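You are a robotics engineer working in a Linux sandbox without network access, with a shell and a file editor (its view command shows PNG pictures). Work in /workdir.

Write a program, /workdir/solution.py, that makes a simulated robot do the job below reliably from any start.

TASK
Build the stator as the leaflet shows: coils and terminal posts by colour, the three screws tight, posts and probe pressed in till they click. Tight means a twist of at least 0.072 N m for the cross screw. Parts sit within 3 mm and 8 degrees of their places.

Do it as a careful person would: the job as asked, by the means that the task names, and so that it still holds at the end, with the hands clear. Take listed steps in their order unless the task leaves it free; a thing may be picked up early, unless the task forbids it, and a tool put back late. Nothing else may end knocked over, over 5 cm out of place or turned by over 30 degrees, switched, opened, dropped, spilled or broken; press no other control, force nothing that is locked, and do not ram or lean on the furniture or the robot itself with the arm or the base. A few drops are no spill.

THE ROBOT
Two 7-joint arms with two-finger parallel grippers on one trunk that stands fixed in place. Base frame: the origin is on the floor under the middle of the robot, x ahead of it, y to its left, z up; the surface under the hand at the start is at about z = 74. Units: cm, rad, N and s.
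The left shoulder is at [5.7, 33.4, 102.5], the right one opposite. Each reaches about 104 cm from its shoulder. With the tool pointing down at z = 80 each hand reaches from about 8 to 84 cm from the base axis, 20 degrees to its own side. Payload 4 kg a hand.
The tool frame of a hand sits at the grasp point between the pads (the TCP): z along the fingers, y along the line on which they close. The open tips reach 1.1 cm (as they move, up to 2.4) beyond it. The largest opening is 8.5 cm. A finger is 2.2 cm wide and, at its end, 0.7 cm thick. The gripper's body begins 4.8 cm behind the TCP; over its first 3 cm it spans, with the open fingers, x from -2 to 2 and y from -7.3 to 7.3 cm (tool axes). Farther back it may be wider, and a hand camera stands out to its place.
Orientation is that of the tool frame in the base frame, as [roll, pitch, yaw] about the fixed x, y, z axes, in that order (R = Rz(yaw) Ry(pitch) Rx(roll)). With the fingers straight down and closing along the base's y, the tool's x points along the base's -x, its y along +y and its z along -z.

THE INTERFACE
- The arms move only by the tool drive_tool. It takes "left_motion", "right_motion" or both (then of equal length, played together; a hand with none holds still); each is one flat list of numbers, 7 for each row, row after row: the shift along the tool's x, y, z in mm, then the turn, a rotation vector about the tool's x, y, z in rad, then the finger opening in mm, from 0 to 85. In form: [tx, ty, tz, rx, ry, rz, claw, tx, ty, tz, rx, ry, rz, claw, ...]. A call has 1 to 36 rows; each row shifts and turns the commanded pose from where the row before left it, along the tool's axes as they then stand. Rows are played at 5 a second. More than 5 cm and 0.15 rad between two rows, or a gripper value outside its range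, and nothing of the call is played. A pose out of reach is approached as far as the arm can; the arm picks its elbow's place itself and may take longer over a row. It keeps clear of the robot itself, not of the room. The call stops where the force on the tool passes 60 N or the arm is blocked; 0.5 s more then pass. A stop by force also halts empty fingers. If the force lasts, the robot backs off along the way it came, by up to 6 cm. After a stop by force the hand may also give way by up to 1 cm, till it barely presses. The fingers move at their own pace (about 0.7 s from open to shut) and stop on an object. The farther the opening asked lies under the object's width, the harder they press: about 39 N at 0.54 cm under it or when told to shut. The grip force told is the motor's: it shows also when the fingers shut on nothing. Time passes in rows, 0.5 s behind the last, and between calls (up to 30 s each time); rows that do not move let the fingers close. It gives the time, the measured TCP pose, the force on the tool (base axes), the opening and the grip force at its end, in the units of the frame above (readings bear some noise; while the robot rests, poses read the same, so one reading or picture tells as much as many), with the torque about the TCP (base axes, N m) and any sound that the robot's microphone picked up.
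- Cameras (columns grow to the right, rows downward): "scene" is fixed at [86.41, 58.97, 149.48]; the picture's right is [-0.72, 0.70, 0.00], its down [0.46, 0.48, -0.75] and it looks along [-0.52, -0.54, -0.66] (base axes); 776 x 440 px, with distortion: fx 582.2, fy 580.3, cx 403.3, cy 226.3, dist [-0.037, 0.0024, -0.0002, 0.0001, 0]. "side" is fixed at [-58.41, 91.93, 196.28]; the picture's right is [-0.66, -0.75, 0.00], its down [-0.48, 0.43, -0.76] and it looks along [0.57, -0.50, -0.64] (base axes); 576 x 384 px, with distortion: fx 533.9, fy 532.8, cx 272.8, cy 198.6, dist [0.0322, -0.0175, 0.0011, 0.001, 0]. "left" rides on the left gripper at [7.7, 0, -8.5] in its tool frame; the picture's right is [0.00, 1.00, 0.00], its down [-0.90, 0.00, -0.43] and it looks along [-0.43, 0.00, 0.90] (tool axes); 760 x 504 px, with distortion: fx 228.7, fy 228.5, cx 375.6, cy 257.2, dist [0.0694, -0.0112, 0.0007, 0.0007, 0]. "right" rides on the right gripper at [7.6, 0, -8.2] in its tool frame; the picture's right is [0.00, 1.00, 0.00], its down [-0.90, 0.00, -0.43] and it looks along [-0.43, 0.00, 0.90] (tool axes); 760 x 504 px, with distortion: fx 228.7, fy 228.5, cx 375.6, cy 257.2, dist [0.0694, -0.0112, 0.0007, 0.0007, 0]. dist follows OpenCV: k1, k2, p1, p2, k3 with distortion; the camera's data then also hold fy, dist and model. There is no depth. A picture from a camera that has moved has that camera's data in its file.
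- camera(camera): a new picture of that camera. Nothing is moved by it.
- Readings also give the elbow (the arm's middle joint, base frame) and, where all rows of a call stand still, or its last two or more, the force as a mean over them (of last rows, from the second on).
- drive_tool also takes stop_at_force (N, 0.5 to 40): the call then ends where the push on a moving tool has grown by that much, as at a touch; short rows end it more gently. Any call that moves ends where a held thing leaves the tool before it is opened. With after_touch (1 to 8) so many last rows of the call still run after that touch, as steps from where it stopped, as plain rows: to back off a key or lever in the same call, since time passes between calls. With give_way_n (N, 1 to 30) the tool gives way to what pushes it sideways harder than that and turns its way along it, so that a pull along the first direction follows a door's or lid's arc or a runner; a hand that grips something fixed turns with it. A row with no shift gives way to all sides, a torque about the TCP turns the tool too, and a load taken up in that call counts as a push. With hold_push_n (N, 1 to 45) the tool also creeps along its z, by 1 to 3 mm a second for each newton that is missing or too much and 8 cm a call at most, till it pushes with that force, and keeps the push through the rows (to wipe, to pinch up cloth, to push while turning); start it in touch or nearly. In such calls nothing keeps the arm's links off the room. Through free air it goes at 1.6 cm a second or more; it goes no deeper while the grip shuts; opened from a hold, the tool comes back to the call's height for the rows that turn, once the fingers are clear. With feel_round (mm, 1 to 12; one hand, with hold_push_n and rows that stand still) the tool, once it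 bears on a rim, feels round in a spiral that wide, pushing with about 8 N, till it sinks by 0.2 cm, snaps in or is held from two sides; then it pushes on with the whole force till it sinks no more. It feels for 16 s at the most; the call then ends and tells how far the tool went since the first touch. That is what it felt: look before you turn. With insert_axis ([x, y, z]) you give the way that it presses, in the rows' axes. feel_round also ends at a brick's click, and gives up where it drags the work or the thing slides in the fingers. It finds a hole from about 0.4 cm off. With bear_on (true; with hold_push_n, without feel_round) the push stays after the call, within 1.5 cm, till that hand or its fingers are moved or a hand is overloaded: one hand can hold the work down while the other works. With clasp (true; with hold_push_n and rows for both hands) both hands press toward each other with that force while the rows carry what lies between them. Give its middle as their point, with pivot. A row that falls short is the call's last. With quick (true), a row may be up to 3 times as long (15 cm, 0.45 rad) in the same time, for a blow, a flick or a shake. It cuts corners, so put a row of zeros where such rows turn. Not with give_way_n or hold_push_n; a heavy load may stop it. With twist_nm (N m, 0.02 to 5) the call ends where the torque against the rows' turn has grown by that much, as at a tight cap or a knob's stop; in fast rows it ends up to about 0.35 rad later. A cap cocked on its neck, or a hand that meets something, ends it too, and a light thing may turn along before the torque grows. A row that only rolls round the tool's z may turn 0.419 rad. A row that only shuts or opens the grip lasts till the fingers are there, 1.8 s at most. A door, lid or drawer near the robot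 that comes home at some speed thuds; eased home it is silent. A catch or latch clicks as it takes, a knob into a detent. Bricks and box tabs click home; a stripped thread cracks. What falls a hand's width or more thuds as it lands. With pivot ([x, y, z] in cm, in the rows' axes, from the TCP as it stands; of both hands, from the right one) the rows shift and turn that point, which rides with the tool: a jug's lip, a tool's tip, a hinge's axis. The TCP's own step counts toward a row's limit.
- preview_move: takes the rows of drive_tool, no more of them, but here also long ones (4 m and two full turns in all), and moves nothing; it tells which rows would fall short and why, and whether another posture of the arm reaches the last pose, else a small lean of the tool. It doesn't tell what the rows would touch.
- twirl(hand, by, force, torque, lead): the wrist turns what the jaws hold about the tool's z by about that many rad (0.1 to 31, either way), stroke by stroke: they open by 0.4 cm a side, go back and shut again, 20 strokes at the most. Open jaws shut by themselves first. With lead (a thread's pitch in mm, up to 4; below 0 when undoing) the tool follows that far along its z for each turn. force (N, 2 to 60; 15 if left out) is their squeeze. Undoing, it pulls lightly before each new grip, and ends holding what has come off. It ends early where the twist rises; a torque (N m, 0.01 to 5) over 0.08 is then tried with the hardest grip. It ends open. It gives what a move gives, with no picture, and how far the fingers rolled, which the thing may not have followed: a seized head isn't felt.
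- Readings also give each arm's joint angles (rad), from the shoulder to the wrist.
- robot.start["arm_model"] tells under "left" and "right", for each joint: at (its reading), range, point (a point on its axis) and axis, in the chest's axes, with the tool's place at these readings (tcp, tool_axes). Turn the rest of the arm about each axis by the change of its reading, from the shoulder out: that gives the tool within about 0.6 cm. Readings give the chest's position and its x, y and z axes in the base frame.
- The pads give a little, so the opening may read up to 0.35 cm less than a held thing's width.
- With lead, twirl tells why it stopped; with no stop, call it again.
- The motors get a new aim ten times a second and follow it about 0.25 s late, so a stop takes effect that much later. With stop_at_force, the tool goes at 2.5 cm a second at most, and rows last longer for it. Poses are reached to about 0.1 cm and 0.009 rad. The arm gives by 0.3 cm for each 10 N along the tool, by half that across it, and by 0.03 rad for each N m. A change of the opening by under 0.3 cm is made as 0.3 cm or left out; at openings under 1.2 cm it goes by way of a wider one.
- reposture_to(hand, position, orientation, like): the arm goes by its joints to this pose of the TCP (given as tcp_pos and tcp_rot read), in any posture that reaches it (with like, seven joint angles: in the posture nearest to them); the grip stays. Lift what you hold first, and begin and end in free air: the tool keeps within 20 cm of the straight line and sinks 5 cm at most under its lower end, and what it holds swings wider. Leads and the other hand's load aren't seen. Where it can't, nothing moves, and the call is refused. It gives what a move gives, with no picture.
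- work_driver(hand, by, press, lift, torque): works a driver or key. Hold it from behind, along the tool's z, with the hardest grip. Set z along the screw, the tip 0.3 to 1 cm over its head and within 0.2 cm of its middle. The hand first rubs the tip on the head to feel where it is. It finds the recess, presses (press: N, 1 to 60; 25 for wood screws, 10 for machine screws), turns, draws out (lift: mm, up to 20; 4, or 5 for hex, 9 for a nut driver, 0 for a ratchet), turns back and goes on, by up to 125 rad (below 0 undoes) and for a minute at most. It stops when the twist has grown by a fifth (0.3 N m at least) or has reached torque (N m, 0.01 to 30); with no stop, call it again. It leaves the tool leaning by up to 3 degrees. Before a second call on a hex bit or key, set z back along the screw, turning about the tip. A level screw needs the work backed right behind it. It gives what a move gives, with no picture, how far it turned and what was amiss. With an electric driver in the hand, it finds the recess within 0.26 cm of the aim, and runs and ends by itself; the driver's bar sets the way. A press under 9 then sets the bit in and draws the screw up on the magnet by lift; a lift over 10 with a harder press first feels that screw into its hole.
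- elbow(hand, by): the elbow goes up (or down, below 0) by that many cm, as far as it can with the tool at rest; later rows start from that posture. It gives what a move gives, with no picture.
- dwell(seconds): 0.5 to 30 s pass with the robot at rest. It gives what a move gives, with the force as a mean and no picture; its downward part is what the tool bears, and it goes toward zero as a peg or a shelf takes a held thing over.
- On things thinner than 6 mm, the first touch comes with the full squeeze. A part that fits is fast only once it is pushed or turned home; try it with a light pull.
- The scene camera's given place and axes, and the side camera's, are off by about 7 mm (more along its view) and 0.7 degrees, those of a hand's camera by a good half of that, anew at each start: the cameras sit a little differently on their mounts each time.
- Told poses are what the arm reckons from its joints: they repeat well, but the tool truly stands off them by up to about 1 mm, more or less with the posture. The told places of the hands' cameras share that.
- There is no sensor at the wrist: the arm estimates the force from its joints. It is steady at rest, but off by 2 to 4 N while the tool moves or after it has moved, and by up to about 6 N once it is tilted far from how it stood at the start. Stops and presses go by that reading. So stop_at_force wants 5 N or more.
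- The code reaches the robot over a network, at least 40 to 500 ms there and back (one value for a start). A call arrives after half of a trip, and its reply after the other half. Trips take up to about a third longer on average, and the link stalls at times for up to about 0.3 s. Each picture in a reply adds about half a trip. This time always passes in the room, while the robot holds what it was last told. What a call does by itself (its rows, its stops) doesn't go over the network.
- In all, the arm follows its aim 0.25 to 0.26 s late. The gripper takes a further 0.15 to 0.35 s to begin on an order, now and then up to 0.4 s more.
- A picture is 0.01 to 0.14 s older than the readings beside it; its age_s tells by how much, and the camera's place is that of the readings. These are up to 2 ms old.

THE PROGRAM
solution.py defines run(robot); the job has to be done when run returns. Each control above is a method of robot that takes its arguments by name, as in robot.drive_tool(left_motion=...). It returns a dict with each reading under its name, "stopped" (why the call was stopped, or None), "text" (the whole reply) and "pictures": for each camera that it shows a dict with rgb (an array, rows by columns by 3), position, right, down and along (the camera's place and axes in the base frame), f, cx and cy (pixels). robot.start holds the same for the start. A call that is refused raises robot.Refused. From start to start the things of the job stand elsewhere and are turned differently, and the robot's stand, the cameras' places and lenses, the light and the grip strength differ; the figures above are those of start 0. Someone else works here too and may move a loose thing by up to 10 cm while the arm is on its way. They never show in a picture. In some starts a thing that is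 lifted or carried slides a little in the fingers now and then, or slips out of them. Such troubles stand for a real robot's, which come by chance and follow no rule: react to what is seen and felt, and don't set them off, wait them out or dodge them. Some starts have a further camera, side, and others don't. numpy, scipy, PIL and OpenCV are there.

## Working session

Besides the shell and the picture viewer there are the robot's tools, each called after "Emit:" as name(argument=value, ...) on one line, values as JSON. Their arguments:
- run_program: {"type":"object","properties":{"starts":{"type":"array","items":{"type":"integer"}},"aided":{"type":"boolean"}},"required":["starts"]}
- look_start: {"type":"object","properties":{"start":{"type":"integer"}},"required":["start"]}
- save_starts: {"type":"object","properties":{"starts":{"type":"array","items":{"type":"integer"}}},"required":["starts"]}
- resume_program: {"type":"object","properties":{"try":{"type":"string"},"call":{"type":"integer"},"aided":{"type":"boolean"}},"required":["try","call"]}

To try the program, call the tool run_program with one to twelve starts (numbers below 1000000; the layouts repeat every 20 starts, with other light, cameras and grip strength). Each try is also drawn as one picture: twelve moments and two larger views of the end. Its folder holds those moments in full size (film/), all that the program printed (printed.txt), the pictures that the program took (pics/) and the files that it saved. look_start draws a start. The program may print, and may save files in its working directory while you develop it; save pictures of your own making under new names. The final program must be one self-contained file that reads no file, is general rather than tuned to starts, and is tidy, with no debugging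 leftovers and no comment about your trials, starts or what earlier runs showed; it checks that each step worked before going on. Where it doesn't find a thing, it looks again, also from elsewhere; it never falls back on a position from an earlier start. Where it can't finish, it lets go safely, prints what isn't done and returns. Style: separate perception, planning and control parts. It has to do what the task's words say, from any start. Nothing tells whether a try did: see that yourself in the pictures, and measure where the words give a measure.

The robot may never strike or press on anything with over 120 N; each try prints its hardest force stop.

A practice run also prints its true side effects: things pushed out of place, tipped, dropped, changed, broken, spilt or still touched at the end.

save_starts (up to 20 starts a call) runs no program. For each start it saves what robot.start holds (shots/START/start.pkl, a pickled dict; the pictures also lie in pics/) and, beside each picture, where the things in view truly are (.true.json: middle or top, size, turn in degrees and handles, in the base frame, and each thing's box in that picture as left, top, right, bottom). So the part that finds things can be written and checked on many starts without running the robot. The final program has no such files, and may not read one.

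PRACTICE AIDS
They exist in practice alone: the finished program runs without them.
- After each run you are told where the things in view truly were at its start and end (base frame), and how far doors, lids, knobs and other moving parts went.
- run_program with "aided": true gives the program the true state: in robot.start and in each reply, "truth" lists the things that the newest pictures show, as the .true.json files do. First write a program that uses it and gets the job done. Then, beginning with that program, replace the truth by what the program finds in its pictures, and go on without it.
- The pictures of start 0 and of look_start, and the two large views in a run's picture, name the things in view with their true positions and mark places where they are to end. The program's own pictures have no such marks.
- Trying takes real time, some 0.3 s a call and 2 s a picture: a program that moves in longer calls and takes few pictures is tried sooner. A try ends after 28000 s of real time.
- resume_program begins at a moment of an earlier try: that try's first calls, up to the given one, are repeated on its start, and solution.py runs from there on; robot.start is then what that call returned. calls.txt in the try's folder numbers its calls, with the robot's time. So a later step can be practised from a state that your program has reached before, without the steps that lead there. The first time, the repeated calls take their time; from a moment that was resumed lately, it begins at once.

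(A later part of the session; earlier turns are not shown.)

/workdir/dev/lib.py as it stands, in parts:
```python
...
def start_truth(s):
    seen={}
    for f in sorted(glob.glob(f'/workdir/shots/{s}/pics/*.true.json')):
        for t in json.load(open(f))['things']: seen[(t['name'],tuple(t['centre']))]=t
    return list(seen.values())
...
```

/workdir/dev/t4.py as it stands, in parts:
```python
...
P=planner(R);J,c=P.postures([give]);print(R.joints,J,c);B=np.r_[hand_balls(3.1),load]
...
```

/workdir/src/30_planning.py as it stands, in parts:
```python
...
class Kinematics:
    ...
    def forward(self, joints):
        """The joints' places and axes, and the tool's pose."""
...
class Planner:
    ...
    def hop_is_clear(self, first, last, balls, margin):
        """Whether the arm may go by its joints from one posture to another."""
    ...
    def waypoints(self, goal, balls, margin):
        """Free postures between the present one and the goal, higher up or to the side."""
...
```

```bash
cd /workdir; cat src/22_shapes.py src/30_planning.py src/40_control.py
```

```text
# An outline gives the edges of a thing, in its own frame, as they show from an eye in that frame.

def faces_eye(edges, eye):
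    """For the edges of a top face: whether the wall below them can be seen."""
    return (np.cross(edges.tangents, UP) * (eye - edges.points)).sum(1) > 0


def silhouette(edges, eye, depth):
    """A top face's edges, moved to the wall's foot where the wall shows."""
    return Edges(edges.points - depth * faces_eye(edges, eye)[:, None] * UP, edges.tangents, edges.contrasts)


def lit_top(edges, eye):
    """A coloured top face's edges; against its own wall it stands out only by being brighter."""
    return Edges(edges.points, edges.tangents,
                 np.where(faces_eye(edges, eye)[:, None], CONTRASTS["pale"], edges.contrasts))


def sector(material, inner, outer, height, first, last, count):
    return joined([arc(material, height * UP, outer, count, first, last),
                   arc(material, height * UP, inner, count, last, first),
                   line(material, polar(inner, first, height), polar(outer, first, height), 3),
                   line(material, polar(outer, last, height), polar(inner, last, height), 3)])


def pillars_outline(eye):
    edges = [arc("pale", PROBE_HOLE, 0.8, 16), arc("dark", PROBE_HOLE, 0.3, 8)]
    for centre in polar(EAR_CIRCLE, EARS, PILLAR_TOP):
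        edges += [arc("pale", centre, 0.7, 20), arc("dark", centre, 0.26, 10)]
    for quarter in range(4):
        ends = apply(turn(z=quarter * np.pi / 2), [[PLATE_HALF, -5, PLATE_TOP], [PLATE_HALF, 5, PLATE_TOP]])
        edges.append(silhouette(line("grey", *ends, 8), eye, PLATE_TOP))
    return joined(edges)


def housing_outline(eye):
    edges = [pillars_outline(eye), arc("pale", 2.56 * UP, 1.8, 24)]
    for colour, angles in POCKETS.items():
        for angle in angles:
            edges += [sector(colour, 4.67, 5.31, RIM_TOP, angle - rad(11.9), angle + rad(11.9), 3),
                      arc("pale", RIM_TOP * UP, 5.31, 6, angle + rad(14), angle + rad(46)),
                      arc("pale", RIM_TOP * UP, 4.67, 6, angle + rad(46), angle + rad(14))]
    return joined(edges)


def ring_outline(eye):
    top = RING_TOP * UP
    walls = [arc("dark", top, RING_INNER, 30, 2 * np.pi, 0)]
    edges = []
    for angle in EARS:
        walls += [arc("dark", top, RING_OUTER, 5, angle + rad(a), angle + rad(a + 22)) for a in (16, 76)]
        walls.append(arc("dark", polar(EAR_CIRCLE, angle, RING_TOP), 0.8, 10, angle - 1.4, angle + 1.4))
    for colour, angle in SOCKETS.items():
        centre = polar(SOCKET_CIRCLE, angle, SOCKET_TOP)
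        edges += [lit_top(arc(colour, centre, 0.755, 18), eye), arc("dark", centre, 0.267, 10)]
    for centre in polar(PIN_CIRCLE, np.arange(6) * np.pi / 3, RING_TOP + 0.02):
        edges.append(arc("copper", centre, 0.52, 12))
    return joined(edges + [silhouette(joined(walls), eye, RING_TOP)])


def coil_outline(colour):
    edges = joined([sector(colour, 3.89, COIL_OUTER, COIL_TOP, -rad(26.6), rad(26.6), 14),
                    sector(colour, COIL_INNER, 2.35, 4.95, -rad(24.5), rad(24.5), 8)])
    return lambda eye: lit_top(edges, eye)


def peg_outline(peg):
    def outline(eye):
        sight = unit(peg.middle - eye)
        side = unit(np.cross(sight, UP))
        lengthwise = np.cross(side, sight)
        parts = []
        for index, (first, last, radius, material) in enumerate(peg.sections):
            count = int(2 + 6 * (last - first))
            across = np.arctan2(side[1], side[0])
            sense = np.sign(np.cross(UP, side) @ lengthwise) * np.pi
            edges = joined([line(material, radius * side + first * UP, radius * side + last * UP, count),
                            line(material, last * UP - radius * side, first * UP - radius * side, count),
                            arc(material, last * UP, radius, int(3 + 10 * radius), across, across + sense),
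                            arc(material, first * UP, radius, int(3 + 10 * radius), across + sense,
                                across + 2 * sense)])
            keep = np.ones(len(edges.points), bool)
            for other, (low, high, wide, stuff) in enumerate(peg.sections):
                if other != index and ((other - index) * sight[2] < 0 or stuff == material):
                    half = np.sqrt(np.maximum(wide ** 2 - (edges.points @ side) ** 2, 0))
                    place, bulge = edges.points @ lengthwise, half * abs(sight[2]) + 0.03
                    keep &= ~((half > 0.05) & (place > low * lengthwise[2] - bulge)
                              & (place < high * lengthwise[2] + bulge))
            parts.append(edges[keep])
        return joined(parts)
    return outline


def pads_outline(gap):
    tip, half = fingertip(gap), gap / 2 + 0.03
    corners = [((1.1, half + 0.12, tip - 0.373), (1.1, half + 0.55, tip - 0.373), 4),
               ((1.1, half + 0.637, tip - 0.6), (1.1, half + 0.637, tip - 1.15), 5),
               ((-0.6, half, tip), (0.6, half, tip), 6),
               ((-1.11, half, tip - 3.5), (-1.11, half, tip - 0.8), 14)]
    mirror = np.array([1, -1, 1])
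    edges = joined([line("dark", last, first, count) for first, last, count in corners]
                   + [line("dark", mirror * first, mirror * last, count) for first, last, count in corners])
    return lambda eye: edges


def grid(xs, ys, z):
    return np.array([(x, y, z) for x in xs for y in ys], float)


def circle(radius, count, z):
    return polar(radius, np.arange(count) * 2 * np.pi / count, z)


def around(centres, radius, count=4):
    return (np.reshape(centres, (-1, 1, 3)) + circle(radius, count, 0)).reshape(-1, 3)


def housing_pattern(empty):
    tops = np.r_[polar(EAR_CIRCLE, EARS, PILLAR_TOP), [PROBE_HOLE]]
    marks = [("pale", around(top, 0.48)) for top in tops]
    marks += [("grey", polar(8.4, rad([45, 135, 315]), PLATE_TOP)), ("not pale", around(tops, 1.1))]
    if not empty:
        return Pattern("pale", tops[:3], marks + [("not pale", tops), ("not bench", circle(6.6, 12, 1.2))], 90)
    for colour, angles in POCKETS.items():
        marks += [(colour, polar(5.0, angle + rad([-6, 0, 6]), RIM_TOP)) for angle in angles]
    return Pattern("blue", polar(5.0, POCKETS["blue"], RIM_TOP), marks, 72)


def ring_pattern():
    marks = [(colour, around(polar(SOCKET_CIRCLE, angle, SOCKET_TOP), 0.5)) for colour, angle in SOCKETS.items()]
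    marks += [("dark", polar(PIN_CIRCLE, rad([30, 150, 270]), RING_TOP)),
              ("dark", polar(5.6, EARS, RING_TOP)),
              ("copper", around(circle(PIN_CIRCLE, 6, RING_TOP), 0.38))]
    return Pattern("blue", polar(SOCKET_CIRCLE, SOCKETS["blue"], SOCKET_TOP)[None], marks, 72)


def coil_pattern(colour):
    fan = rad(np.linspace(-22, 22, 5))
    beside = np.r_[polar(4.3, rad([-38, 38]), COIL_TOP), polar(2.2, rad([-50, 50]), 4.95),
                   polar(5.6, fan[::2], COIL_TOP), polar(1.0, fan[2:3], 4.95)]
    marks = [(colour, polar(4.26, fan[:2], COIL_TOP)), (colour, polar(4.26, fan[3:], COIL_TOP)),
             (colour, polar(2.2, fan, 4.95)), ("not " + colour, beside),
             ("copper", polar(3.1, fan[1:4], 4.7)), ("not bench", polar(3.3, 0, np.array([1.0, 2.5, 4.0])))]
    return Pattern(colour, polar(4.26, 0, COIL_TOP)[None], marks)


def lying(peg):
    """A lying peg's pose in a frame on the bench below its middle, with x towards its head."""
    height = peg.radius - np.sin(peg.lean) * (peg.shoulder - peg.length / 2)
    return shift(z=height) @ turn(y=np.pi / 2 - peg.lean) @ shift(z=-peg.length / 2)


def peg_pattern(peg):
    marks, beside = [], []
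    for first, last, radius, material in peg.sections:
        lengths = first + (last - first) * np.array([0.2, 0.5, 0.8])
        marks.append((material, np.array([(0, y * radius, z) for z in lengths for y in (-0.5, 0, 0.5)])))
        beside += [(0, y * (radius + 0.3), lengths[1]) for y in (-1, 1)]
    beside += [(0, 0, -0.5), (0, 0, peg.length + 0.6)]
    main = max(peg.sections, key=lambda section: (section[1] - section[0]) * section[2])[3]
    marks.append(("bench" if peg is SCREW else "not " + main, np.array(beside, float)))
    marks = [(material, apply(lying(peg), points)) for material, points in marks]
    anchor = next(points.mean(0) for material, points in marks if material == main)
    return Pattern(main, anchor[None], marks, 24)


def rack_pattern():
    lengths = np.linspace(-1, 1, 9) * (RACK_HALF[0] - 0.6)
    rows = [("pale", grid(half, (-1.2, 1.2), RACK_TOP)) for half in (lengths[:4], lengths[5:])]
    rows += [("not pale", grid(lengths, (y,), 0.6)) for y in (-2.9, 2.9)]
    rows += [("not pale", grid((x,), (-1, 0, 1), 0.6)) for x in (-14.6, 14.6)]
    return Pattern("pale", np.array([[0, 0, RACK_TOP]]), rows)


# ======================================================================================
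# Planning: what the arms can reach, what is in their way, and how to get there
# ======================================================================================

class Kinematics:
    """One arm's model. All methods work on many postures at once."""

    def __init__(self, model, chest):
        self.zero = np.array(model["at"])
        self.low, self.high = np.array(model["range"]).T + np.array([[0.1], [-0.1]])
        self.points = apply(chest, model["point"])
        self.axes = unit(np.array(model["axis"]) @ chest[:3, :3].T)
        tool_axes = Rotation.from_matrix(np.array(model["tool_axes"]).T).as_matrix()
        self.tool = chest @ frame(tool_axes, model["tcp"])
        self.shoulder = self.points[1]
        self.column = np.array([[*(self.shoulder - depth * UP), 5.5] for depth in (0, 8, 16, 24)])

    def forward(self, joints):
        """The joints' places and axes, and the tool's pose."""
        angles = np.atleast_2d(joints) - self.zero
        moved = np.tile(np.eye(4), (len(angles), 1, 1))
        points, axes = [], []
        for angle, point, axis in zip(angles.T, self.points, self.axes):
            points.append(moved[:, :3, :3] @ point + moved[:, :3, 3])
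            axes.append(moved[:, :3, :3] @ axis)
            cross = np.cross(np.eye(3), axis)
            link = np.tile(np.eye(4), (len(angles), 1, 1))
            link[:, :3, :3] += (np.sin(angle)[:, None, None] * cross
                                + (1 - np.cos(angle))[:, None, None] * (cross @ cross))
            link[:, :3, 3] = point - link[:, :3, :3] @ point
            moved = moved @ link
        return np.stack(points, 1), np.stack(axes, 1), moved @ self.tool

    def solve(self, poses, seeds, rounds=30):
        """Postures near the seeds that reach the poses, and which of them do."""
        joints = np.clip(np.atleast_2d(seeds), self.low, self.high)
        poses = np.broadcast_to(poses, (len(joints), 4, 4))
        for count in range(rounds + 1):
            points, axes, tools = self.forward(joints)
            twist = Rotation.from_matrix(poses[:, :3, :3] @ tools[:, :3, :3].transpose(0, 2, 1))
            error = np.c_[(poses[:, :3, 3] - tools[:, :3, 3]) / 30, twist.as_rotvec()]
            if count == rounds:
                return joints, np.linalg.norm(error, axis=1) < 0.002
            columns = np.concatenate([np.cross(axes, tools[:, None, :3, 3] - points) / 30, axes], 2)
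            jacobian = columns.transpose(0, 2, 1)
            damping = 1e-4 + 0.05 * (error ** 2).sum(1)
            pseudo = columns @ np.linalg.inv(jacobian @ columns + damping[:, None, None] * np.eye(6))
            ease = -0.3 * self.strain(joints)[1] * (count < rounds - 8)
            change = ease + (pseudo @ (error - (jacobian @ ease[..., None])[..., 0])[..., None])[..., 0]
            change /= np.maximum(1, np.abs(change).max(1, keepdims=True) / 0.5)
            joints = np.clip(joints + change, self.low, self.high)

    def strain(self, joints):
        """How far the elbow is swung out and joints crowd their limits; also the gradient."""
        over = np.maximum(joints - self.high + 0.35, 0) - np.maximum(self.low + 0.35 - joints, 0)
        swing = joints * [0, 0, 1, 0, 0, 0, 0]
        return (2 * over ** 2 + 0.25 * swing ** 2).sum(-1), 4 * over + 0.5 * swing

    def seeds(self, pose):
        """Elbow-up postures that face the pose, with the wrist turned various ways."""
        wrist = apply(pose, [0, 0, -31]) - self.points[0]
        heading = np.clip(np.arctan2(wrist[1], wrist[0]) * np.sign(self.axes[0, 2]), -2, 2)
        wrists = [(0, 1.0)] if pose[2, 2] < -0.8 else [(0, -1.0), (-1.5, 1.2), (1.5, 1.2),
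                                                       (-1.5, -1.2), (1.5, -1.2)]
        return np.array([[heading, 0.7, 0, 1.5, roll, bend, spin]
                         for roll, bend in wrists for spin in (-2, 0, 2)])

    def links(self, joints):
        """Balls (x, y, z, radius) along the upper arm and forearm."""
        points = self.forward(joints)[0]
        centres = np.stack([points[:, a] + t * (points[:, b] - points[:, a])
                            for a, b in ((1, 3), (3, 5)) for t in np.linspace(0.2, 1, 5)], 1)
        return np.concatenate([centres, np.full(centres.shape[:2] + (1,), 5.5)], 2)


def hand_balls(gap):
    """Balls (x, y, z, radius) that cover the hand and wrist, in the tool frame."""
    tip, half, skin = fingertip(gap), gap / 2, PAD_THICKNESS / 2
    finger = [(x, half + skin, tip - z, skin)
              for x in np.linspace(-1, 1, 4) * (PAD_HALF_WIDTH - skin) for z in (skin, 1.0, 1.7, 2.4)]
    finger += [(0, half + 0.8, tip - 3.9, 1.3), (0, half + 1.5, tip - 5.4, 1.7),
               (0, 3.3 + gap / 4, -5.5, 2.0), (0, 4.0 + gap / 7, -8.0, 2.0), (0, 1.6, -7.0, 2.3),
               (7.8, 1.2, -9.0, 2.6)]
    wrist = [(0, 0, z, 4.8) for z in (-12, -16, -20, -25, -30)] + [(6, 0, -17, 3.5), (4.5, 0, -10.5, 2.4)]
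    return np.r_[finger, np.array(finger) * [1, -1, 1, 1], wrist]


def place_balls(poses, balls):
    poses = np.reshape(poses, (-1, 4, 4))
    centres = balls[:, :3] @ poses[:, :3, :3].transpose(0, 2, 1) + poses[:, None, :3, 3]
    return np.concatenate([centres, np.broadcast_to(balls[:, 3:], centres.shape[:2] + (1,))], 2)


def solid(pose, outline, low, high):
    """The planes (normal, offset) of a prism over a convex anticlockwise outline."""
    outline = np.asarray(outline, float)
    sides = np.roll(outline, -1, 0) - outline
    normals = unit(np.c_[sides[:, 1], -sides[:, 0], np.zeros(len(sides))])
    offsets = np.r_[(normals[:, :2] * outline).sum(1), -low, high]
    normals = np.r_[normals, [-UP, UP]] @ pose[:3, :3].T
    return np.c_[normals, offsets + normals @ pose[:3, 3]]


def block(pose, half_x, half_y, low, high):
    return solid(pose, np.array([[1, 1], [-1, 1], [-1, -1], [1, -1]]) * [half_x, half_y], low, high)


def drum(pose, radius, low, high):
    return solid(pose, polar(radius * 1.035, np.arange(12) * np.pi / 6)[:, :2], low, high)


class Surroundings:
    """What an arm has to keep clear of: the bench, convex solids and the other arm's balls."""

    def __init__(self, bench, solids, balls):
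        self.bench, self.solids, self.balls = bench, solids, balls

    def clearance(self, balls):
        """The least room that each set of balls has."""
        centres, radii = balls[..., :3], balls[..., 3]
        room = np.full(radii.shape, np.inf)
        for planes in self.solids:
            room = np.minimum(room, (centres @ planes[:, :3].T - planes[:, 3]).max(-1))
        if len(self.balls):
            squares = ((centres ** 2).sum(-1)[..., None] - 2 * centres @ self.balls[:, :3].T
                       + (self.balls[:, :3] ** 2).sum(-1))
            room = np.minimum(room, (np.sqrt(np.maximum(squares, 0)) - self.balls[:, 3]).min(-1))
        above = centres[..., 2] - self.bench + np.where(radii < 0.5, 1.0, 0.0)
        return (np.minimum(room, above) - radii).min(-1)


class Planner:
    """Finds postures and routes for one arm, as it stands, in given surroundings."""

    def __init__(self, kinematics, joints, surroundings):
        self.kinematics, self.joints, self.surroundings = kinematics, joints, surroundings

    def hand_room(self, poses, gap):
        return self.surroundings.clearance(place_balls(poses, hand_balls(gap)))

    def postures(self, poses):
        """The easiest posture for each pose and its cost, which is infinite out of reach."""
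        arm = self.kinematics
        best, costs = np.tile(self.joints, (len(poses), 1)), np.full(len(poses), np.inf)
        near = [k for k, pose in enumerate(poses)
                if np.linalg.norm(apply(pose, [0, 0, -31]) - arm.shoulder) < 74.5]
        if not near:
            return best, costs
        seeds = [np.r_[arm.seeds(poses[k]), [self.joints]] for k in near]
        owners = np.repeat(near, [len(group) for group in seeds])
        joints, reached = arm.solve(np.array(poses)[owners], np.concatenate(seeds))
        reached &= (self.surroundings.clearance(arm.links(joints)) > 1) & (np.abs(joints[:, 2]) < 1.6)
        cost = arm.strain(joints)[0] + 0.04 * np.abs(joints - self.joints).sum(1)
        for owner, posture, value in zip(owners[reached], joints[reached], cost[reached]):
            if value < costs[owner]:
                best[owner], costs[owner] = posture, value
        return best, costs

    def stroke_costs(self, strokes):
        """Postures and costs for strokes: lists of poses, passed in line from the first on."""
        if not len(strokes):
            return np.zeros((0, 7)), np.zeros(0)
        strokes = np.array(strokes)
        postures, costs = self.postures(strokes[:, 0])
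        alive = np.flatnonzero(np.isfinite(costs))
        joints = postures[alive]
        for poses in strokes[alive, 1:].transpose(1, 0, 2, 3) if len(alive) else ():
            joints, reached = self.kinematics.solve(poses, joints, 14)
            costs[alive] += np.where(reached, self.kinematics.strain(joints)[0], np.inf)
        return postures, costs

    def hop_is_clear(self, first, last, balls, margin):
        """Whether the arm may go by its joints from one posture to another."""
        count = int(8 + 12 * np.abs(last - first).max())
        joints = np.linspace(first, last, count)
        tools = self.kinematics.forward(joints)[2]
        path = tools[:, :3, 3]
        if np.linalg.norm(path - np.linspace(path[0], path[-1], count), axis=1).max() > 16:
            return False
        if path[:, 2].min() < path[[0, -1], 2].min() - 3.5:
            return False
        room = self.surroundings.clearance(np.concatenate(
            [place_balls(tools, balls), self.kinematics.links(joints)], 1))
        gone = np.linalg.norm(path - path[0], axis=1), np.linalg.norm(path - path[-1], axis=1)
        wanted = np.minimum(room[0] + 0.2 * gone[0], room[-1] + 0.2 * gone[1]) - 0.2
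        return bool((room >= np.minimum(margin, wanted)).all())

    def waypoints(self, goal, balls, margin):
        """Free postures between the present one and the goal, higher up or to the side."""
        arm = self.kinematics
        ends = arm.forward([self.joints, goal])[2][:, :3, 3]
        outward = np.array([0, np.sign(arm.shoulder[1]), 0])
        poses, seeds = [], []
        for t in np.linspace(0, 1, 6):
            seed = self.joints + t * (goal - self.joints)
            pose = arm.forward(seed)[2][0]
            pose[:3, 3] = ends[0] + t * (ends[1] - ends[0])
            back = unit((arm.shoulder - pose[:3, 3]) * [1, 1, 0])
            for lift, draw, side in ((6, 0, 0), (8, 8, 0), (10, 0, 16), (20, 0, 0), (20, 14, 0), (20, -12, 0)):
                poses.append(shift(*(lift * UP + draw * back + side * outward)) @ pose)
                seeds.append(seed)
        stops, reached = arm.solve(np.array(poses), np.array(seeds))
        stops = stops[reached]
        return stops[self.surroundings.clearance(place_balls(arm.forward(stops)[2], balls)) > margin]

    def route(self, goal, balls, barred=(), margin=2.5):
        """Postures that lead to the goal posture by clear hops, or None."""
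        nodes = np.r_[[self.joints, goal], self.waypoints(goal, balls, margin)]
        queue, done = [(0.0, (0,))], set()
        while queue:
            cost, path = heapq.heappop(queue)
            node = path[-1]
            if node in done:
                continue
            if len(path) > 1:
                hop = nodes[path[-2]], nodes[node]
                if any(np.allclose(hop, bar, atol=0.1) for bar in barred):
                    continue
                if not self.hop_is_clear(*hop, balls, margin):
                    continue
            if node == 1:
                return nodes[list(path[1:])]
            done.add(node)
            for other in set(range(1, len(nodes))) - done:
                heapq.heappush(queue, (cost + hop_time(nodes[node], nodes[other]), path + (other,)))
        return None


def hop_time(first, last):
    return 1.1 + 2.8 * np.abs(last - first).max()


# ======================================================================================
# Control: the arms' moves
# ======================================================================================

class Rig:
    """The robot's two arms, kept up to date with every reply."""

    def __init__(self, robot):
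        self.robot = robot
        chest = frame(np.array(robot.start["chest axes"]).T, robot.start["chest position"])
        self.left, self.right = (Arm(self, name, Kinematics(robot.start["arm_model"][name], chest))
                                 for name in ("left", "right"))
        self.arms = (self.left, self.right)
        for arm in self.arms:
            arm.note(robot.start)
            arm.claw = min(arm.gap, WIDEST)

    def call(self, control, **arguments):
        reply = getattr(self.robot, control)(**arguments)
        for arm in self.arms:
            arm.note(reply)
        return reply


class Arm:
    def __init__(self, rig, name, kinematics):
        self.rig, self.name, self.kinematics, self.mount = rig, name, kinematics, Mount()
        self.pose = self.joints = self.force = self.gap = self.claw = None

    @property
    def other(self):
        return self.rig.right if self is self.rig.left else self.rig.left

    def note(self, reply):
        def reading(key):
            return np.array(reply[f"{self.name}_{key}"], float)

        if f"{self.name}_tcp_pos" in reply:
            self.pose = frame(Rotation.from_euler("xyz", reading("tcp_rot")).as_matrix(), reading("tcp_pos"))
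            self.joints, self.force = reading("joint angles"), reading("ft_force")
            self.gap = float(reading("finger_gap"))

    def balls(self):
        return np.r_[self.kinematics.column, self.kinematics.links(self.joints)[0],
                     place_balls(self.pose, hand_balls(self.gap))[0]]

    def look(self):
        picture = self.rig.call("camera", camera=self.name)["pictures"][self.name]
        view = View(picture, self.pose, self.gap, self.mount)
        view.hands.append((self.other.pose, self.other.gap))
        return view

    def drive(self, poses, claw=None, **options):
        """Passes through poses, a row for each. Gives the last reply."""
        if claw is not None:
            self.claw = float(np.clip(claw, 0, WIDEST))
        rows = [[*(10 * (inverse(a) @ b)[:3, 3]), *rotation_between(a, b), 10 * self.claw]
                for a, b in zip([self.pose] + poses, poses)]
        for first in range(0, len(rows), 36):
            motion = [float(value) for row in rows[first:first + 36] for value in row]
            reply = self.rig.call("drive_tool", **{self.name + "_motion": motion}, **options)
            if reply["stopped"]:
                break
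        return reply

    def glide(self, goal, pace=3.0, claw=None, **options):
        """Goes in a straight line, by at most pace in a row."""
        length, angle = apart(self.pose, goal)
        return self.drive(between(self.pose, goal, int(max(length / pace, angle / 0.12)) + 1), claw, **options)

    def settle(self, goal, tolerance=0.06):
        """Takes out what is left between the tool's pose and a goal in free air."""
        for _ in range(2):
            length, angle = apart(self.pose, goal)
            if length < tolerance and angle < 0.012:
                break
            self.glide(goal, 1.0)

    def grip(self, claw):
        """Moves the fingers alone and gives the opening that they come to."""
        self.drive([self.pose] * 2, claw)
        return self.gap

    def hop(self, first, joints, goal):
        """Goes by the joints to a planned posture, whose tool pose is the goal."""
        return self.rig.call("reposture_to", hand=self.name, position=goal[:3, 3].tolist(), like=joints.tolist(),
                             orientation=Rotation.from_matrix(goal[:3, :3]).as_euler("xyz").tolist())
```

```bash
cd /workdir; cat dev/build.py dev/hooks.py dev/exp/base.py dev/exp/e3.py dev/lib.py dev/t4.py; cat dev/exp/e1.py; ls runs/015_start0 runs/010_start0; ls shots | head -30; ls shots/0 shots/0/pics
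```

```text
"""build.py [experiment.py | dev | final]: writes solution.py"""
import sys,glob
mode=sys.argv[1]
files=sorted(glob.glob('/workdir/src/*.py'))
if mode.endswith('.py'): files=[f for f in files if f.split('/')[-1]<'50']+['/workdir/dev/hooks.py','/workdir/dev/exp/base.py',mode]
elif mode=='dev': files+=['/workdir/dev/hooks.py']+sys.argv[2:]
text=''.join(open(f).read() for f in files)
compile(text,'solution.py','exec')
open('/workdir/solution.py','w').write(text)
print(len(text.splitlines()),'lines')


import pickle as _pickle
np.set_printoptions(precision=3, suppress=True, linewidth=200)
_count = [0, 0]
_call = Rig.call
def _logged(self, control, **arguments):
    try:
        reply = _call(self, control, **arguments)
    except self.robot.Refused as e:
        print(f"   [{_count[1]}] {control} REFUSED {e}")
        raise
    _count[1] += 1
    self.last = reply
    extra = [l for l in reply["text"].splitlines() if l.strip() and not re.match(r"(clock|left_|right_|chest|(left|right) joints allow)", l)]
    extra = [l for l in extra if not reply["stopped"] or reply["stopped"] not in l]
    if control != "camera" and (reply["stopped"] or extra):
        print(f"   [{_count[1]} t={reply.get('clock')}] {control}: {str(reply['stopped']).split('; the commanded')[0]} | {' '.join(extra)[:420]}")
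    return reply
Rig.call = _logged
_look = Arm.look
def _saving(self):
    view = _look(self)
    _count[0] += 1
    r = self.rig.last
    pic = dict(r["pictures"][self.name])
    pic["rgb"] = cv2.imencode(".png", pic["rgb"])[1]
    _pickle.dump(dict(pic=pic, hands=view.hands, error=self.mount.error.copy(), truth=r.get("truth"), arm=self.name, joints=[a.joints for a in self.rig.arms]), open(f"v{_count[0]:03d}.pkl", "wb"))
    print(f"   view {_count[0]} {self.name} call {_count[1]} t={r.get('clock')} at {self.pose[:3, 3]}")
    return view
Arm.look = _saving


def setup(robot):
    global rig, L, R, H, solids
    rig = Rig(robot); L, R = rig.arms
    R.mount.error = np.array([.19, .38, -1.2, -.001, -.002, -.005]); L.mount.error = np.array([-0.361, .262, -.411, 0, 0, 0])
    H = upright(41.07, 1.28, 74, rad(-26.2))
    leaf = upright(77.1, -10.8, 74, rad(8)) @ turn(x=np.pi / 2)
    solids = [block(H, 7.3, 7.3, 0, 6.5), solid(leaf, [(-9.65, 0), (9.65, 0), (1, 26.5)], -21, 21)]
def planner(arm): return Planner(arm.kinematics, arm.joints, Surroundings(74, solids, arm.other.balls()))
def travel(arm, pose, load=None):
    P = planner(arm); J, c = P.postures([pose]); assert np.isfinite(c[0])
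    route = P.route(J[0], hand_balls(arm.gap) if load is None else np.r_[hand_balls(arm.gap), load])
    for k, (a, b) in enumerate(zip([arm.joints, *route], route)):
        arm.hop(a, b, pose if k == len(route) - 1 else arm.kinematics.forward(b)[2][0])
    print("  hops", len(route), np.abs(arm.joints - b).max().round(2), rig.last["clock"], _count[1])
def truth(name): return [(t["centre"], t["yaw"], t["tilt"]) for t in rig.last["truth"] if t["name"] == name]


def run(robot):
    setup(robot)
    L.grip(1.6); L.glide(raised(L.pose, 6)); L.look(); print(truth("cross screw"))
    D = along(-polar(1, rad(-16)), np.array([35.6, -41.2, 75.55]) + polar(10.2, rad(-16)))
    grip = along(-UP, apply(D, [0, 0, 13]) + (fingertip(3.4) - 1.2) * UP, D[:3, 2])
    R.grip(6)
    for k, p in enumerate([raised(grip, 9) @ shift(x=-3), raised(grip, 9) @ turn(z=1.2), raised(grip, 6) @ shift(x=-11) @ turn(z=1.2) @ turn(y=-.3), raised(grip, 7)]):
        travel(R, p); R.look()
    R.glide(grip, 1.5); R.settle(grip); print("gap", R.grip(0)); held = inverse(R.pose) @ D
    R.glide(raised(grip, 8)); R.look(); print(truth("cross screwdriver"))
    load = np.c_[apply(held, np.linspace(0, 20, 11)[:, None] * UP), np.full(11, 1.7)]
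    heading = polar(1, rad(80))
    give = along(heading, (38, -17, 93))
    travel(L, raised(L.pose, 12) @ shift(y=10)); travel(R, give, load); R.look(); print(truth("cross screwdriver"), apply(R.pose @ held, [0, 0, 10.2]))
    peg = R.pose @ held
    take = along(-UP, apply(peg, [0, 0, 17.7]), np.cross(heading, -UP))
    L.grip(5); travel(L, raised(take, 8)); L.look(); L.glide(take, 1.5, stop_at_force=8); L.settle(take); L.look(); R.look(); print(L.force, R.force)
    print("taker gap", L.grip(0), L.force, R.force); held = inverse(L.pose) @ peg
    R.grip(5); R.glide(R.pose @ shift(z=-5), 1.5); print("taker gap", L.gap); L.look(); print(truth("cross screwdriver"), apply(L.pose @ held, [0, 0, 10.2]))
    R.glide(shift(z=-9) @ R.pose); R.look(); R.glide(R.pose @ shift(z=-8))
    hole = apply(H, polar(EAR_CIRCLE, EARS[2], PILLAR_TOP))
    goal = along(-UP, hole, L.pose[:3, 0]); goal[:3, 3] = hole + 1.7 * UP - goal[:3, :3] @ held[:3, 3]
    L.glide(raised(L.pose, goal[2, 3] + 3 - L.pose[2, 3])); L.glide(raised(goal, 3)); L.glide(raised(goal, .6), 1); L.settle(raised(goal, .6)); L.look(); R.look()
    print(truth("cross screwdriver"), truth("cross screw"), L.pose[:3, 3])
    for k in range(3):
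        rig.call("work_driver", hand="left", by=60, press=10, lift=4, torque=.2); L.look(); print(truth("cross screwdriver"), truth("cross screw"), L.pose[:3, 3], L.joints)
        if rig.last["stopped"] or True: break
import glob,pickle,json,sys,time
sys.path.insert(0,'/workdir/dev')
for _f in sorted(glob.glob('/workdir/src/*.py')): exec(compile(open(_f).read(),_f,'exec'),globals())
from PIL import Image
from mont import mont
np.set_printoptions(precision=3,suppress=True,linewidth=170)
def ld(f): return pickle.load(open(f,'rb'))
def start_view(s,n):
    st=ld(f'/workdir/shots/{s}/start.pkl')
    tool=frame(Rotation.from_euler('xyz',st[n+'_tcp_rot']).as_matrix(),st[n+'_tcp_pos'])
    return View(st['pictures'][n],tool,st[n+'_finger_gap'],Mount())
def start_truth(s):
    seen={}
    for f in sorted(glob.glob(f'/workdir/shots/{s}/pics/*.true.json')):
        for t in json.load(open(f))['things']: seen[(t['name'],tuple(t['centre']))]=t
    return list(seen.values())
def old_view(f,mount):
    d=ld(f); return View(d['pic'],frame(d['R'],d['p']),d['gap'],mount)
def overlay(view,points,size=500,pad=10,window=None,colours=None,r=1.2):
    """points: list of arrays of world points"""
    uvs=[view.project(p) for p in points]
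    if window is None:
        al=np.concatenate(uvs); lo=al.min(0)-pad;hi=al.max(0)+pad
    else: lo,hi=np.array(window[:2],float),np.array(window[2:],float)
    s=size/max(hi-lo); wh=np.ceil((hi-lo)*s).astype(int) if window is not None else (size,size)
    if window is None: lo=(lo+hi)/2-size/s/2
    im=cv2.warpAffine(np.clip(view.image,0,255).astype(np.uint8),np.array([[s,0,-lo[0]*s],[0,s,-lo[1]*s]]),tuple(map(int,wh)),flags=cv2.INTER_CUBIC)
    cols=colours or [(255,0,255),(0,255,255),(255,128,0),(0,0,0),(255,255,255),(255,0,0),(0,0,255)]
    for k,uv in enumerate(uvs):
        for p in (uv-lo)*s:
            if np.abs(p).max()<5000: cv2.circle(im,(int(p[0]*16),int(p[1]*16)),int(r*16),cols[k%len(cols)],-1,cv2.LINE_AA,4)
    return Image.fromarray(im)
def outline_points(view,outline,pose):
    e=outline(apply(inverse(pose),view.eye));p=apply(pose,e.points);return p[view.sees(p)]
def pattern_points(pattern,pose): return [apply(pose,p) for _,p in pattern.marks]
def run_dir(n): return sorted(glob.glob(f'/workdir/runs/{n:03d}_*'))[0] if isinstance(n,int) else n
def saved_view(run,k,error=None):
    d=ld(f'{run_dir(run)}/v{k:03d}.pkl');pic=dict(d['pic']);pic['rgb']=cv2.imdecode(pic['rgb'],1)
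    m=Mount();m.error=d['error'] if error is None else np.array(error,float)
    v=View(pic,*d['hands'][0],m);v.hands=d['hands'];v.truth=d['truth'];v.arm=d['arm'];return v
def crop(v,window=(230,120,530,380),size=450): return overlay(v,[],size,window=window)
from lib import *
st=ld('/workdir/shots/0/start.pkl')
class Rb: start=st
exec(open('/workdir/dev/exp/base.py').read());setup(Rb)
v=saved_view(15,6)
R.joints=planner(R).postures([v.tool])[0][0];R.pose=v.tool;R.gap=3.09
L.pose=raised(saved_view(15,1).tool,12)@shift(y=10);L.joints=planner(L).postures([L.pose])[0][0];L.gap=1.6;print(L.pose[:3,3])
D = along(-polar(1, rad(-16)), np.array([35.6, -41.2, 83.5]) + polar(10.2, rad(-16)));held=inverse(R.pose)@D
load = np.c_[apply(held, np.linspace(0, 20, 11)[:, None] * UP), np.full(11, 1.7)]
give = along(polar(1, rad(80)), (38, -17, 93))
P=planner(R);J,c=P.postures([give]);print(R.joints,J,c);B=np.r_[hand_balls(3.1),load]
q=np.linspace(R.joints,J[0],12);T=R.kinematics.forward(q)[2]
print(np.c_[T[:,:3,3],T[:,:3,2],P.surroundings.clearance(place_balls(T,B)),P.surroundings.clearance(R.kinematics.links(q))])
print(len(P.waypoints(J[0],B,2.5)));t=time.time();print(P.route(J[0],B),time.time()-t)


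def run(robot):
    rig = Rig(robot); L, R = rig.arms
    R.mount.error = np.array([.19, .38, -1.2, -.001, -.002, -.005])
    H = upright(41.07, 1.28, 74, rad(-26.2))
    leaf = upright(77.1, -10.8, 74, rad(8)) @ turn(x=np.pi / 2)
    solids = [block(H, 7.3, 7.3, 0, 6.5), solid(leaf, [(-9.65, 0), (9.65, 0), (1, 26.5)], -21, 21)]
    def planner(arm): return Planner(arm.kinematics, arm.joints, Surroundings(74, solids, arm.other.balls()))
    def travel(arm, pose):
        P = planner(arm); J, c = P.postures([pose]); assert np.isfinite(c[0])
        route = P.route(J[0], hand_balls(arm.gap)); print("route", route)
        for k, (a, b) in enumerate(zip([arm.joints, *route], route)):
            arm.hop(a, b, pose if k == len(route) - 1 else arm.kinematics.forward(b)[2][0]); print("  hop", arm.joints - b, rig.last["clock"], _count[1])
        print("  at", np.array(apart(arm.pose, pose)))
    v = L.look()
    x, share, sure = refine([(v, pads_outline(v.gap), lambda six: inverse(v.told @ step(six)) @ v.tool, False)], [.5, .5, .8, 0, 0, 0], (12, 8, 5, 3, 2, 1.5))
    L.mount.error = x; print("left mount", x, share, sure)
    S = upright(59.23, -7.45, 74, rad(-78.3))
    grip = S @ shift(-1.15, 0, 0.06 + fingertip(0.4)) @ turn(z=np.pi) @ frame(DOWN)
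    R.grip(2.0); L.grip(2.0)
    travel(R, raised(grip, 7)); R.look()
    R.glide(raised(grip, .5)); R.settle(raised(grip, .5)); R.glide(grip, .3, stop_at_force=6); print("z err", R.pose[2, 3] - grip[2, 3], R.force)
    print("gap", R.grip(0), R.force); R.look()
    grip = R.pose; R.glide(raised(grip, 8)); v = R.look(); print("gap", R.gap)
    held = inverse(grip) @ S @ lying(SCREW)
    heading = polar(1, rad(80))
    give = along(heading, (44, -14, 88)); give = give @ turn(y=-SCREW.lean)
    print("peg axis", (give @ held)[:3, 2])
    travel(R, give); R.look()
    peg = R.pose @ held
    take = along(-UP, apply(peg, [0, 0, 1.5 + fingertip(.86)]), np.cross(heading, -UP))
    L.grip(1.6); travel(L, raised(take, 6)); L.glide(raised(take, 1), 2); L.glide(take, .5); L.settle(take); L.look(); R.look(); print(L.pose[:3, 3] - take[:3, 3], L.force, R.force)
    print("taker gap", L.grip(0), L.force, R.force); L.look(); R.look(); held = inverse(L.pose) @ peg
    R.grip(1.6); R.glide(R.pose @ shift(z=-2.5), 1); print("taker gap", L.gap); v = L.look(); w = R.look()
    f = fit([v, w], peg_outline(SCREW), peg, [.1, .1, .1, .05, .05, 0]); print("in taker", f.share, f.sureness, held, inverse(v.tool) @ f.pose)
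    R.glide(R.pose @ shift(z=-12))
    travel(R, shift(35, -45, 100) @ frame(DOWN))
    hole = apply(H, polar(EAR_CIRCLE, EARS[2], PILLAR_TOP))
    goal = L.pose.copy(); goal[:3, :3] = along(-UP, hole, L.pose[:3, 0])[:3, :3]; goal[:3, 3] = hole - goal[:3, :3] @ held[:3, 3]
    L.glide(raised(goal, 5)); v = L.look()
    f = fit([v], housing_outline, H, [.3, .3, .2, .01, .01, .02]); print("housing by left", f.share, f.pose[:3, 3])
    hole = apply(f.pose, polar(EAR_CIRCLE, EARS[2], PILLAR_TOP)); goal[:3, 3] = hole - goal[:3, :3] @ held[:3, 3]
    L.glide(raised(goal, .3), 2); L.settle(raised(goal, .3)); L.look()
    L.glide(raised(goal, -1.2), .15, stop_at_force=6); print("sunk", goal[2, 3] - L.pose[2, 3], L.force); L.look()
    for k in range(3):
        rig.call("twirl", hand="left", by=31, lead=0.7, torque=0.12); print("sunk", goal[2, 3] - L.pose[2, 3], L.force, L.gap); L.claw = L.gap; L.look()
        if rig.last["stopped"]: break
    L.glide(raised(L.pose, 4)); L.look()
runs/010_start0:
calls.txt
film
film.png
pics
printed.txt
solution.py
v001.pkl
v002.pkl
v003.pkl
v004.pkl
v005.pkl
v006.pkl
v007.pkl
v008.pkl
v009.pkl
v010.pkl
v011.pkl
v012.pkl
v013.pkl
v014.pkl
v015.pkl
v016.pkl
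v017.pkl
v018.pkl

runs/015_start0:
calls.txt
film
film.png
pics
printed.txt
solution.py
v001.pkl
v002.pkl
v003.pkl
v004.pkl
v005.pkl
v006.pkl
0
1
10
11
12
13
14
15
16
17
18
19
2
3
4
5
6
7
8
9
shots/0:
pics
start.pkl

shots/0/pics:
000_left.json
000_left.png
000_left.true.json
000_right.json
000_right.png
000_right.true.json
000_scene.json
000_scene.png
000_scene.true.json
000_side.json
000_side.png
000_side.true.json
```

View /workdir/start0/pics/000_scene.png

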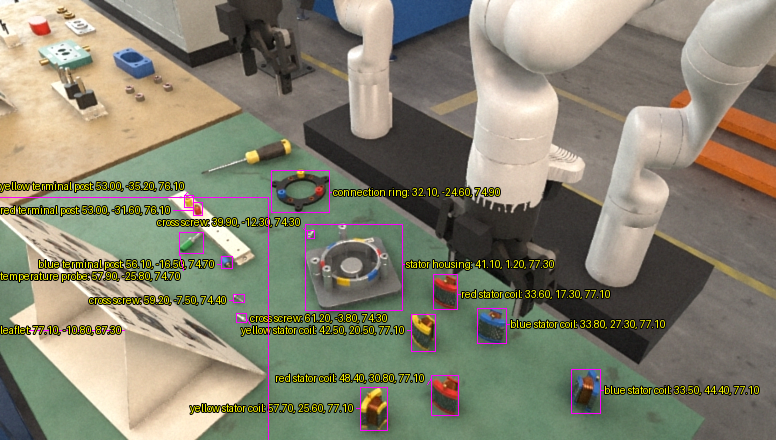

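```bash
cd /workdir; cat dev/mont.py; cat dev/summ.py; cat runs/015_start0/printed.txt | tail -40; cat > /tmp/a.py <<'E'
import sys; sys.path.insert(0,'/workdir/dev')
from lib import *
for t in start_truth(0): print(t)
E
python /tmp/a.py
```

```text
import sys,pickle,numpy as np
from PIL import Image
def load(f):
    if f.endswith('.pkl'): return Image.fromarray(pickle.load(open(f,'rb'))['pic']['rgb'])
    return Image.open(f).convert('RGB')
def mont(ims,cols,out,scale=1,rot=0):
    ims=[i.rotate(rot) for i in ims]
    ims=[i.resize((int(i.width*scale),int(i.height*scale)),Image.LANCZOS) for i in ims]
    w=max(i.width for i in ims);h=max(i.height for i in ims)
    W=Image.new('RGB',(w*cols,h*((len(ims)+cols-1)//cols)))
    for k,i in enumerate(ims): W.paste(i,((k%cols)*w,(k//cols)*h))
    W.save(out)
if __name__=='__main__':
    out,cols,scale,rot=sys.argv[1],int(sys.argv[2]),float(sys.argv[3]),float(sys.argv[4])
    mont([load(f) for f in sys.argv[5:]],cols,out,scale,rot)
import json,glob,pickle
for s in range(20):
    seen={}
    for f in sorted(glob.glob(f'shots/{s}/pics/*.true.json')):
        for t in json.load(open(f))['things']:
            seen[(t['name'],tuple(t['centre']))]=t
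    st=pickle.load(open(f'shots/{s}/start.pkl','rb'))
    print('== start',s,st['left_tcp_pos'],st['right_tcp_pos'],st['chest position'],list(st['pictures']), st['pictures']['left']['f'], st['pictures']['left']['rgb'].shape)
    print('  '+' | '.join(f"{k[0].replace('stator ','').replace('terminal ','').replace('temperature ','').replace('connection ','').replace('cross ','')} {t['centre'][0]},{t['centre'][1]},{t['centre'][2]} y{t['yaw']:.0f} t{t['tilt']}" for k,t in sorted(seen.items())))
   view 1 left call 3 t=None at [38.25 -4.18 90.21]
[([39.9, -12.3, 74.3], 153.0, 81), ([61.2, -3.8, 74.3], -24.0, 81), ([38.3, -4.2, 81.2], -100.0, 0)]
  hops 1 0.02 79.4 5
   view 2 right call 6 t=None at [ 35.79 -41.28  85.64]
  hops 1 0.03 93.9 7
   view 3 right call 8 t=None at [ 32.89 -40.47  85.7 ]
  hops 1 0.01 97.1 9
   view 4 right call 10 t=None at [ 43.44 -43.43  82.63]
  hops 1 0.03 102.6 11
   view 5 right call 12 t=None at [ 32.86 -40.41  83.64]
gap 3.09
   view 6 right call 16 t=None at [ 32.91 -40.44  84.63]
[([35.6, -41.3, 83.4], -17.0, 0)]
  hops 1 0.06 109.3 17
Traceback (most recent call last):
  File "solution.py", line 1060, in run
    travel(L, raised(L.pose, 12) @ shift(y=10)); travel(R, give, load); R.look(); print(truth("cross screwdriver"), apply(R.pose @ held, [0, 0, 10.2]))
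                                                 ~~~~~~^^^^^^^^^^^^^^^
  File "solution.py", line 1041, in travel
    for k, (a, b) in enumerate(zip([arm.joints, *route], route)):
                                   ^^^^^^^^^^^^^^^^^^^^
TypeError: Value after * must be an iterable, not NoneType
{'name': 'stator housing', 'centre': [41.1, 1.2, 77.3], 'size': [14.6, 14.6, 6.5], 'yaw': -26.0, 'tilt': 0, 'foot_top_z': [74.0, 80.5], 'box': [266, 194, 308, 235]}
{'name': 'red stator coil', 'centre': [33.6, 17.3, 77.1], 'size': [2.8, 4.1, 6.2], 'yaw': 15.0, 'tilt': 0, 'foot_top_z': [74.0, 80.2]}
{'name': 'yellow stator coil', 'centre': [57.7, 25.6, 77.1], 'size': [2.8, 4.1, 6.2], 'yaw': -81.0, 'tilt': 0, 'foot_top_z': [74.0, 80.2], 'box': [189, 210, 200, 229]}
{'name': 'blue stator coil', 'centre': [33.5, 44.4, 77.1], 'size': [2.8, 4.1, 6.2], 'yaw': 132.0, 'tilt': 0, 'foot_top_z': [74.0, 80.2], 'box': [178, 283, 194, 301]}
{'name': 'red stator coil', 'centre': [48.4, 30.8, 77.1], 'size': [2.8, 4.1, 6.2], 'yaw': 9.0, 'tilt': 0, 'foot_top_z': [74.0, 80.2], 'box': [189, 232, 203, 252]}
{'name': 'yellow stator coil', 'centre': [42.5, 20.5, 77.1], 'size': [2.8, 4.1, 6.2], 'yaw': -7.0, 'tilt': 0, 'foot_top_z': [74.0, 80.2], 'box': [226, 228, 239, 247]}
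{'name': 'blue stator coil', 'centre': [33.8, 27.3, 77.1], 'size': [2.8, 4.1, 6.2], 'yaw': 22.0, 'tilt': 0, 'foot_top_z': [74.0, 80.2], 'box': [227, 252, 240, 272]}
{'name': 'connection ring', 'centre': [32.1, -24.6, 74.9], 'size': [11.6, 12.0, 1.9], 'yaw': -97.0, 'tilt': 0, 'foot_top_z': [74.0, 75.9], 'handles': [[37.3, -25.3, 75.3]], 'box': [332, 185, 366, 210]}
{'name': 'cross screw', 'centre': [39.9, -12.3, 74.3], 'size': [0.9, 0.9, 2.0], 'yaw': 153.0, 'tilt': 81, 'foot_top_z': [73.6, 75.0]}
{'name': 'cross screw', 'centre': [61.2, -3.8, 74.3], 'size': [0.9, 0.9, 2.0], 'yaw': -24.0, 'tilt': 81, 'foot_top_z': [73.6, 75.0]}
{'name': 'cross screw', 'centre': [59.2, -7.5, 74.4], 'size': [0.9, 0.9, 2.0], 'yaw': 104.0, 'tilt': 81, 'foot_top_z': [73.7, 75.0]}
{'name': 'red terminal post', 'centre': [53.0, -31.6, 76.1], 'size': [1.4, 1.4, 3.4], 'yaw': -90.0, 'tilt': 0, 'foot_top_z': [74.4, 77.8]}
{'name': 'yellow terminal post', 'centre': [53.0, -35.2, 76.1], 'size': [1.4, 1.4, 3.4], 'yaw': -90.0, 'tilt': 0, 'foot_top_z': [74.4, 77.8]}
{'name': 'blue terminal post', 'centre': [56.1, -16.5, 74.7], 'size': [1.4, 1.4, 3.4], 'yaw': 87.0, 'tilt': 90, 'foot_top_z': [74.0, 75.4], 'box': [286, 174, 294, 178]}
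{'name': 'temperature probe', 'centre': [57.9, -25.8, 74.7], 'size': [1.4, 1.4, 5.4], 'yaw': 16.0, 'tilt': 91, 'foot_top_z': [73.9, 75.5], 'box': [298, 161, 312, 167]}
{'name': 'leaflet', 'centre': [77.1, -10.8, 87.3], 'size': [42.0, 19.3, 26.5], 'yaw': -82.0, 'tilt': 0, 'foot_top_z': [74.0, 100.5], 'box': [186, 73, 296, 183]}
```

```bash
cd /workdir; cat >> dev/t4.py <<'E'
W=P.waypoints(J[0],B,2.5)
print(np.c_[W,R.kinematics.forward(W)[2][:,:3,3],[P.hop_is_clear(R.joints,w,B,2.5) for w in W],[P.hop_is_clear(w,J[0],B,2.5) for w in W]])
print(R.kinematics.low,R.kinematics.high); print(R.kinematics.points, R.kinematics.axes, R.kinematics.zero)
E
cd dev; python t4.py
```

```text
[ 39.987   5.668 102.194]
[-0.784  0.369 -0.637  2.305  0.405  0.574  2.699] [[-0.547  1.041 -0.059  2.291  1.899 -1.46   0.162]] [0.392]
[[ 32.904 -40.434  84.63   -0.002   0.001  -1.      7.8    29.58 ]
 [ 37.694 -41.462  83.104   0.135   0.004  -0.991   5.42   29.009]
 [ 42.073 -41.349  82.007   0.262   0.04   -0.964   3.791  29.713]
 [ 45.794 -40.091  81.303   0.37    0.11   -0.922   3.     30.184]
 [ 48.62  -37.785  80.981   0.454   0.21   -0.866   3.098  28.28 ]
 [ 50.354 -34.631  81.06    0.506   0.335  -0.795   4.106  26.16 ]
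 [ 50.863 -30.917  81.593   0.523   0.474  -0.708   3.406  24.011]
 [ 50.116 -27.001  82.65    0.504   0.617  -0.604   1.693  21.852]
 [ 48.193 -23.279  84.299   0.45    0.752  -0.482   0.44   19.703]
 [ 45.301 -20.147  86.589   0.37    0.865  -0.339   0.156  17.582]
 [ 41.765 -17.963  89.515   0.274   0.945  -0.178   1.325  15.507]
 [ 38.    -17.     93.      0.174   0.985   0.      4.296  13.494]]
26
None 0.12981390953063965
[[ -1.08    0.265  -0.953   2.203   0.3     0.807   2.798  32.904 -40.434  90.63    1.      0.   ]
 [ -1.635   0.684  -1.453   1.91    0.726   1.238   2.798  32.904 -56.434  94.63    1.      0.   ]
 [  0.58   -0.516   0.424   2.171   0.205   1.452   2.635  19.346 -36.946 104.63    1.      0.   ]
 [ -0.91    0.346  -0.888   1.575   0.272   1.353   2.857  44.526 -43.424 104.63    1.      0.   ]
 [ -1.815   0.22   -1.728   2.4     0.278   0.507   2.46   33.923 -35.747  92.304   1.      0.   ]
 [ -1.982   0.534  -1.613   2.115   0.499   0.847   2.706  33.923 -51.747  96.304   1.      0.   ]
 [  0.169  -0.288   0.279   2.074  -0.005   1.063   2.684  33.923 -35.747 106.304   1.      0.   ]
 [  0.092  -0.682   0.154   2.226   0.034   1.304   2.609  19.968 -34.636 106.304   1.      0.   ]
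 [ -0.493   0.042  -0.333   1.809  -0.098   1.018   2.775  45.886 -36.7   106.304   1.      0.   ]
 [ -1.151   0.062  -0.155   2.221   2.423  -0.946   0.623  34.943 -47.061  97.978   0.      1.   ]
 [ -0.722  -0.373  -0.186   2.183   2.508  -1.091  -0.059  34.943 -31.061 107.978   0.      1.   ]
 [ -1.035  -0.636   0.151   2.281   2.658  -1.544   0.35   20.994 -32.254 107.978   0.      1.   ]
 [ -1.644   0.402  -1.856   1.959   0.275   0.756   2.037  46.899 -30.038 107.978   1.      0.   ]
 [ -1.132   0.231  -0.05    2.196   2.29   -1.236   0.507  35.962 -42.374  99.652   0.      1.   ]
 [ -0.806  -0.258  -0.109   2.268   2.188  -1.27   -0.019  35.962 -26.374 109.652   0.      1.   ]
 [ -1.057  -0.401   0.294   2.338   2.545  -1.695   0.292  22.346 -29.633 109.652   0.      1.   ]
 [ -0.402  -0.017  -0.098   2.079   2.115  -0.939  -0.202  47.632 -23.58  109.652   0.      1.   ]
 [ -1.027   0.491  -0.008   2.102   2.259  -1.522   0.169  36.981 -37.687 101.326   0.      1.   ]
 [ -0.734   0.035  -0.07    2.3     2.004  -1.469  -0.164  36.981 -21.687 111.326   0.      1.   ]
 [ -1.254  -0.048   0.03    2.383   2.459  -1.823   0.106  23.908 -26.696 111.326   0.      1.   ]
 [ -0.38    0.205  -0.049   2.094   1.807  -1.245  -0.281  48.187 -17.394 111.326   0.      1.   ]
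 [ -0.545   0.848  -0.059   2.331   1.901  -1.518   0.02   38.    -17.     99.      0.      1.   ]
 [ -1.037   0.803  -0.261   2.      2.267  -1.654  -0.392  38.    -33.    103.      0.      1.   ]
 [ -0.649   0.413  -0.189   2.277   1.874  -1.638  -0.46   38.    -17.    113.      0.      1.   ]
 [ -1.272   0.363  -0.366   2.423   2.317  -1.738  -0.363  25.567 -23.436 113.      0.      1.   ]
 [ -0.259   0.518  -0.029   2.03    1.628  -1.593  -0.594  48.657 -11.483 113.      0.      1.   ]]
[-2.954 -2.099 -2.954  0.135 -2.954 -1.942 -2.954] [2.954 2.099 2.954 2.431 2.954 1.942 2.954]
[[  6.   -33.    89.65]
 [  6.07 -33.53 102.49]
 [ 12.93 -33.26 122.39]
 [ 19.34 -31.84 142.38]
 [ 35.72 -19.07 140.48]
 [ 44.22 -12.83 139.46]
 [ 44.2  -12.78 122.71]] [[ 0.     0.     1.   ]
 [-0.133  0.991  0.   ]
 [-0.322 -0.043 -0.946]
 [-0.571  0.806  0.158]
 [-0.803 -0.588  0.096]
 [-0.59   0.807  0.002]
 [ 0.001 -0.002  1.   ]] [ 0.133  0.331 -0.506  1.377  0.157  1.474  2.51 ]
```

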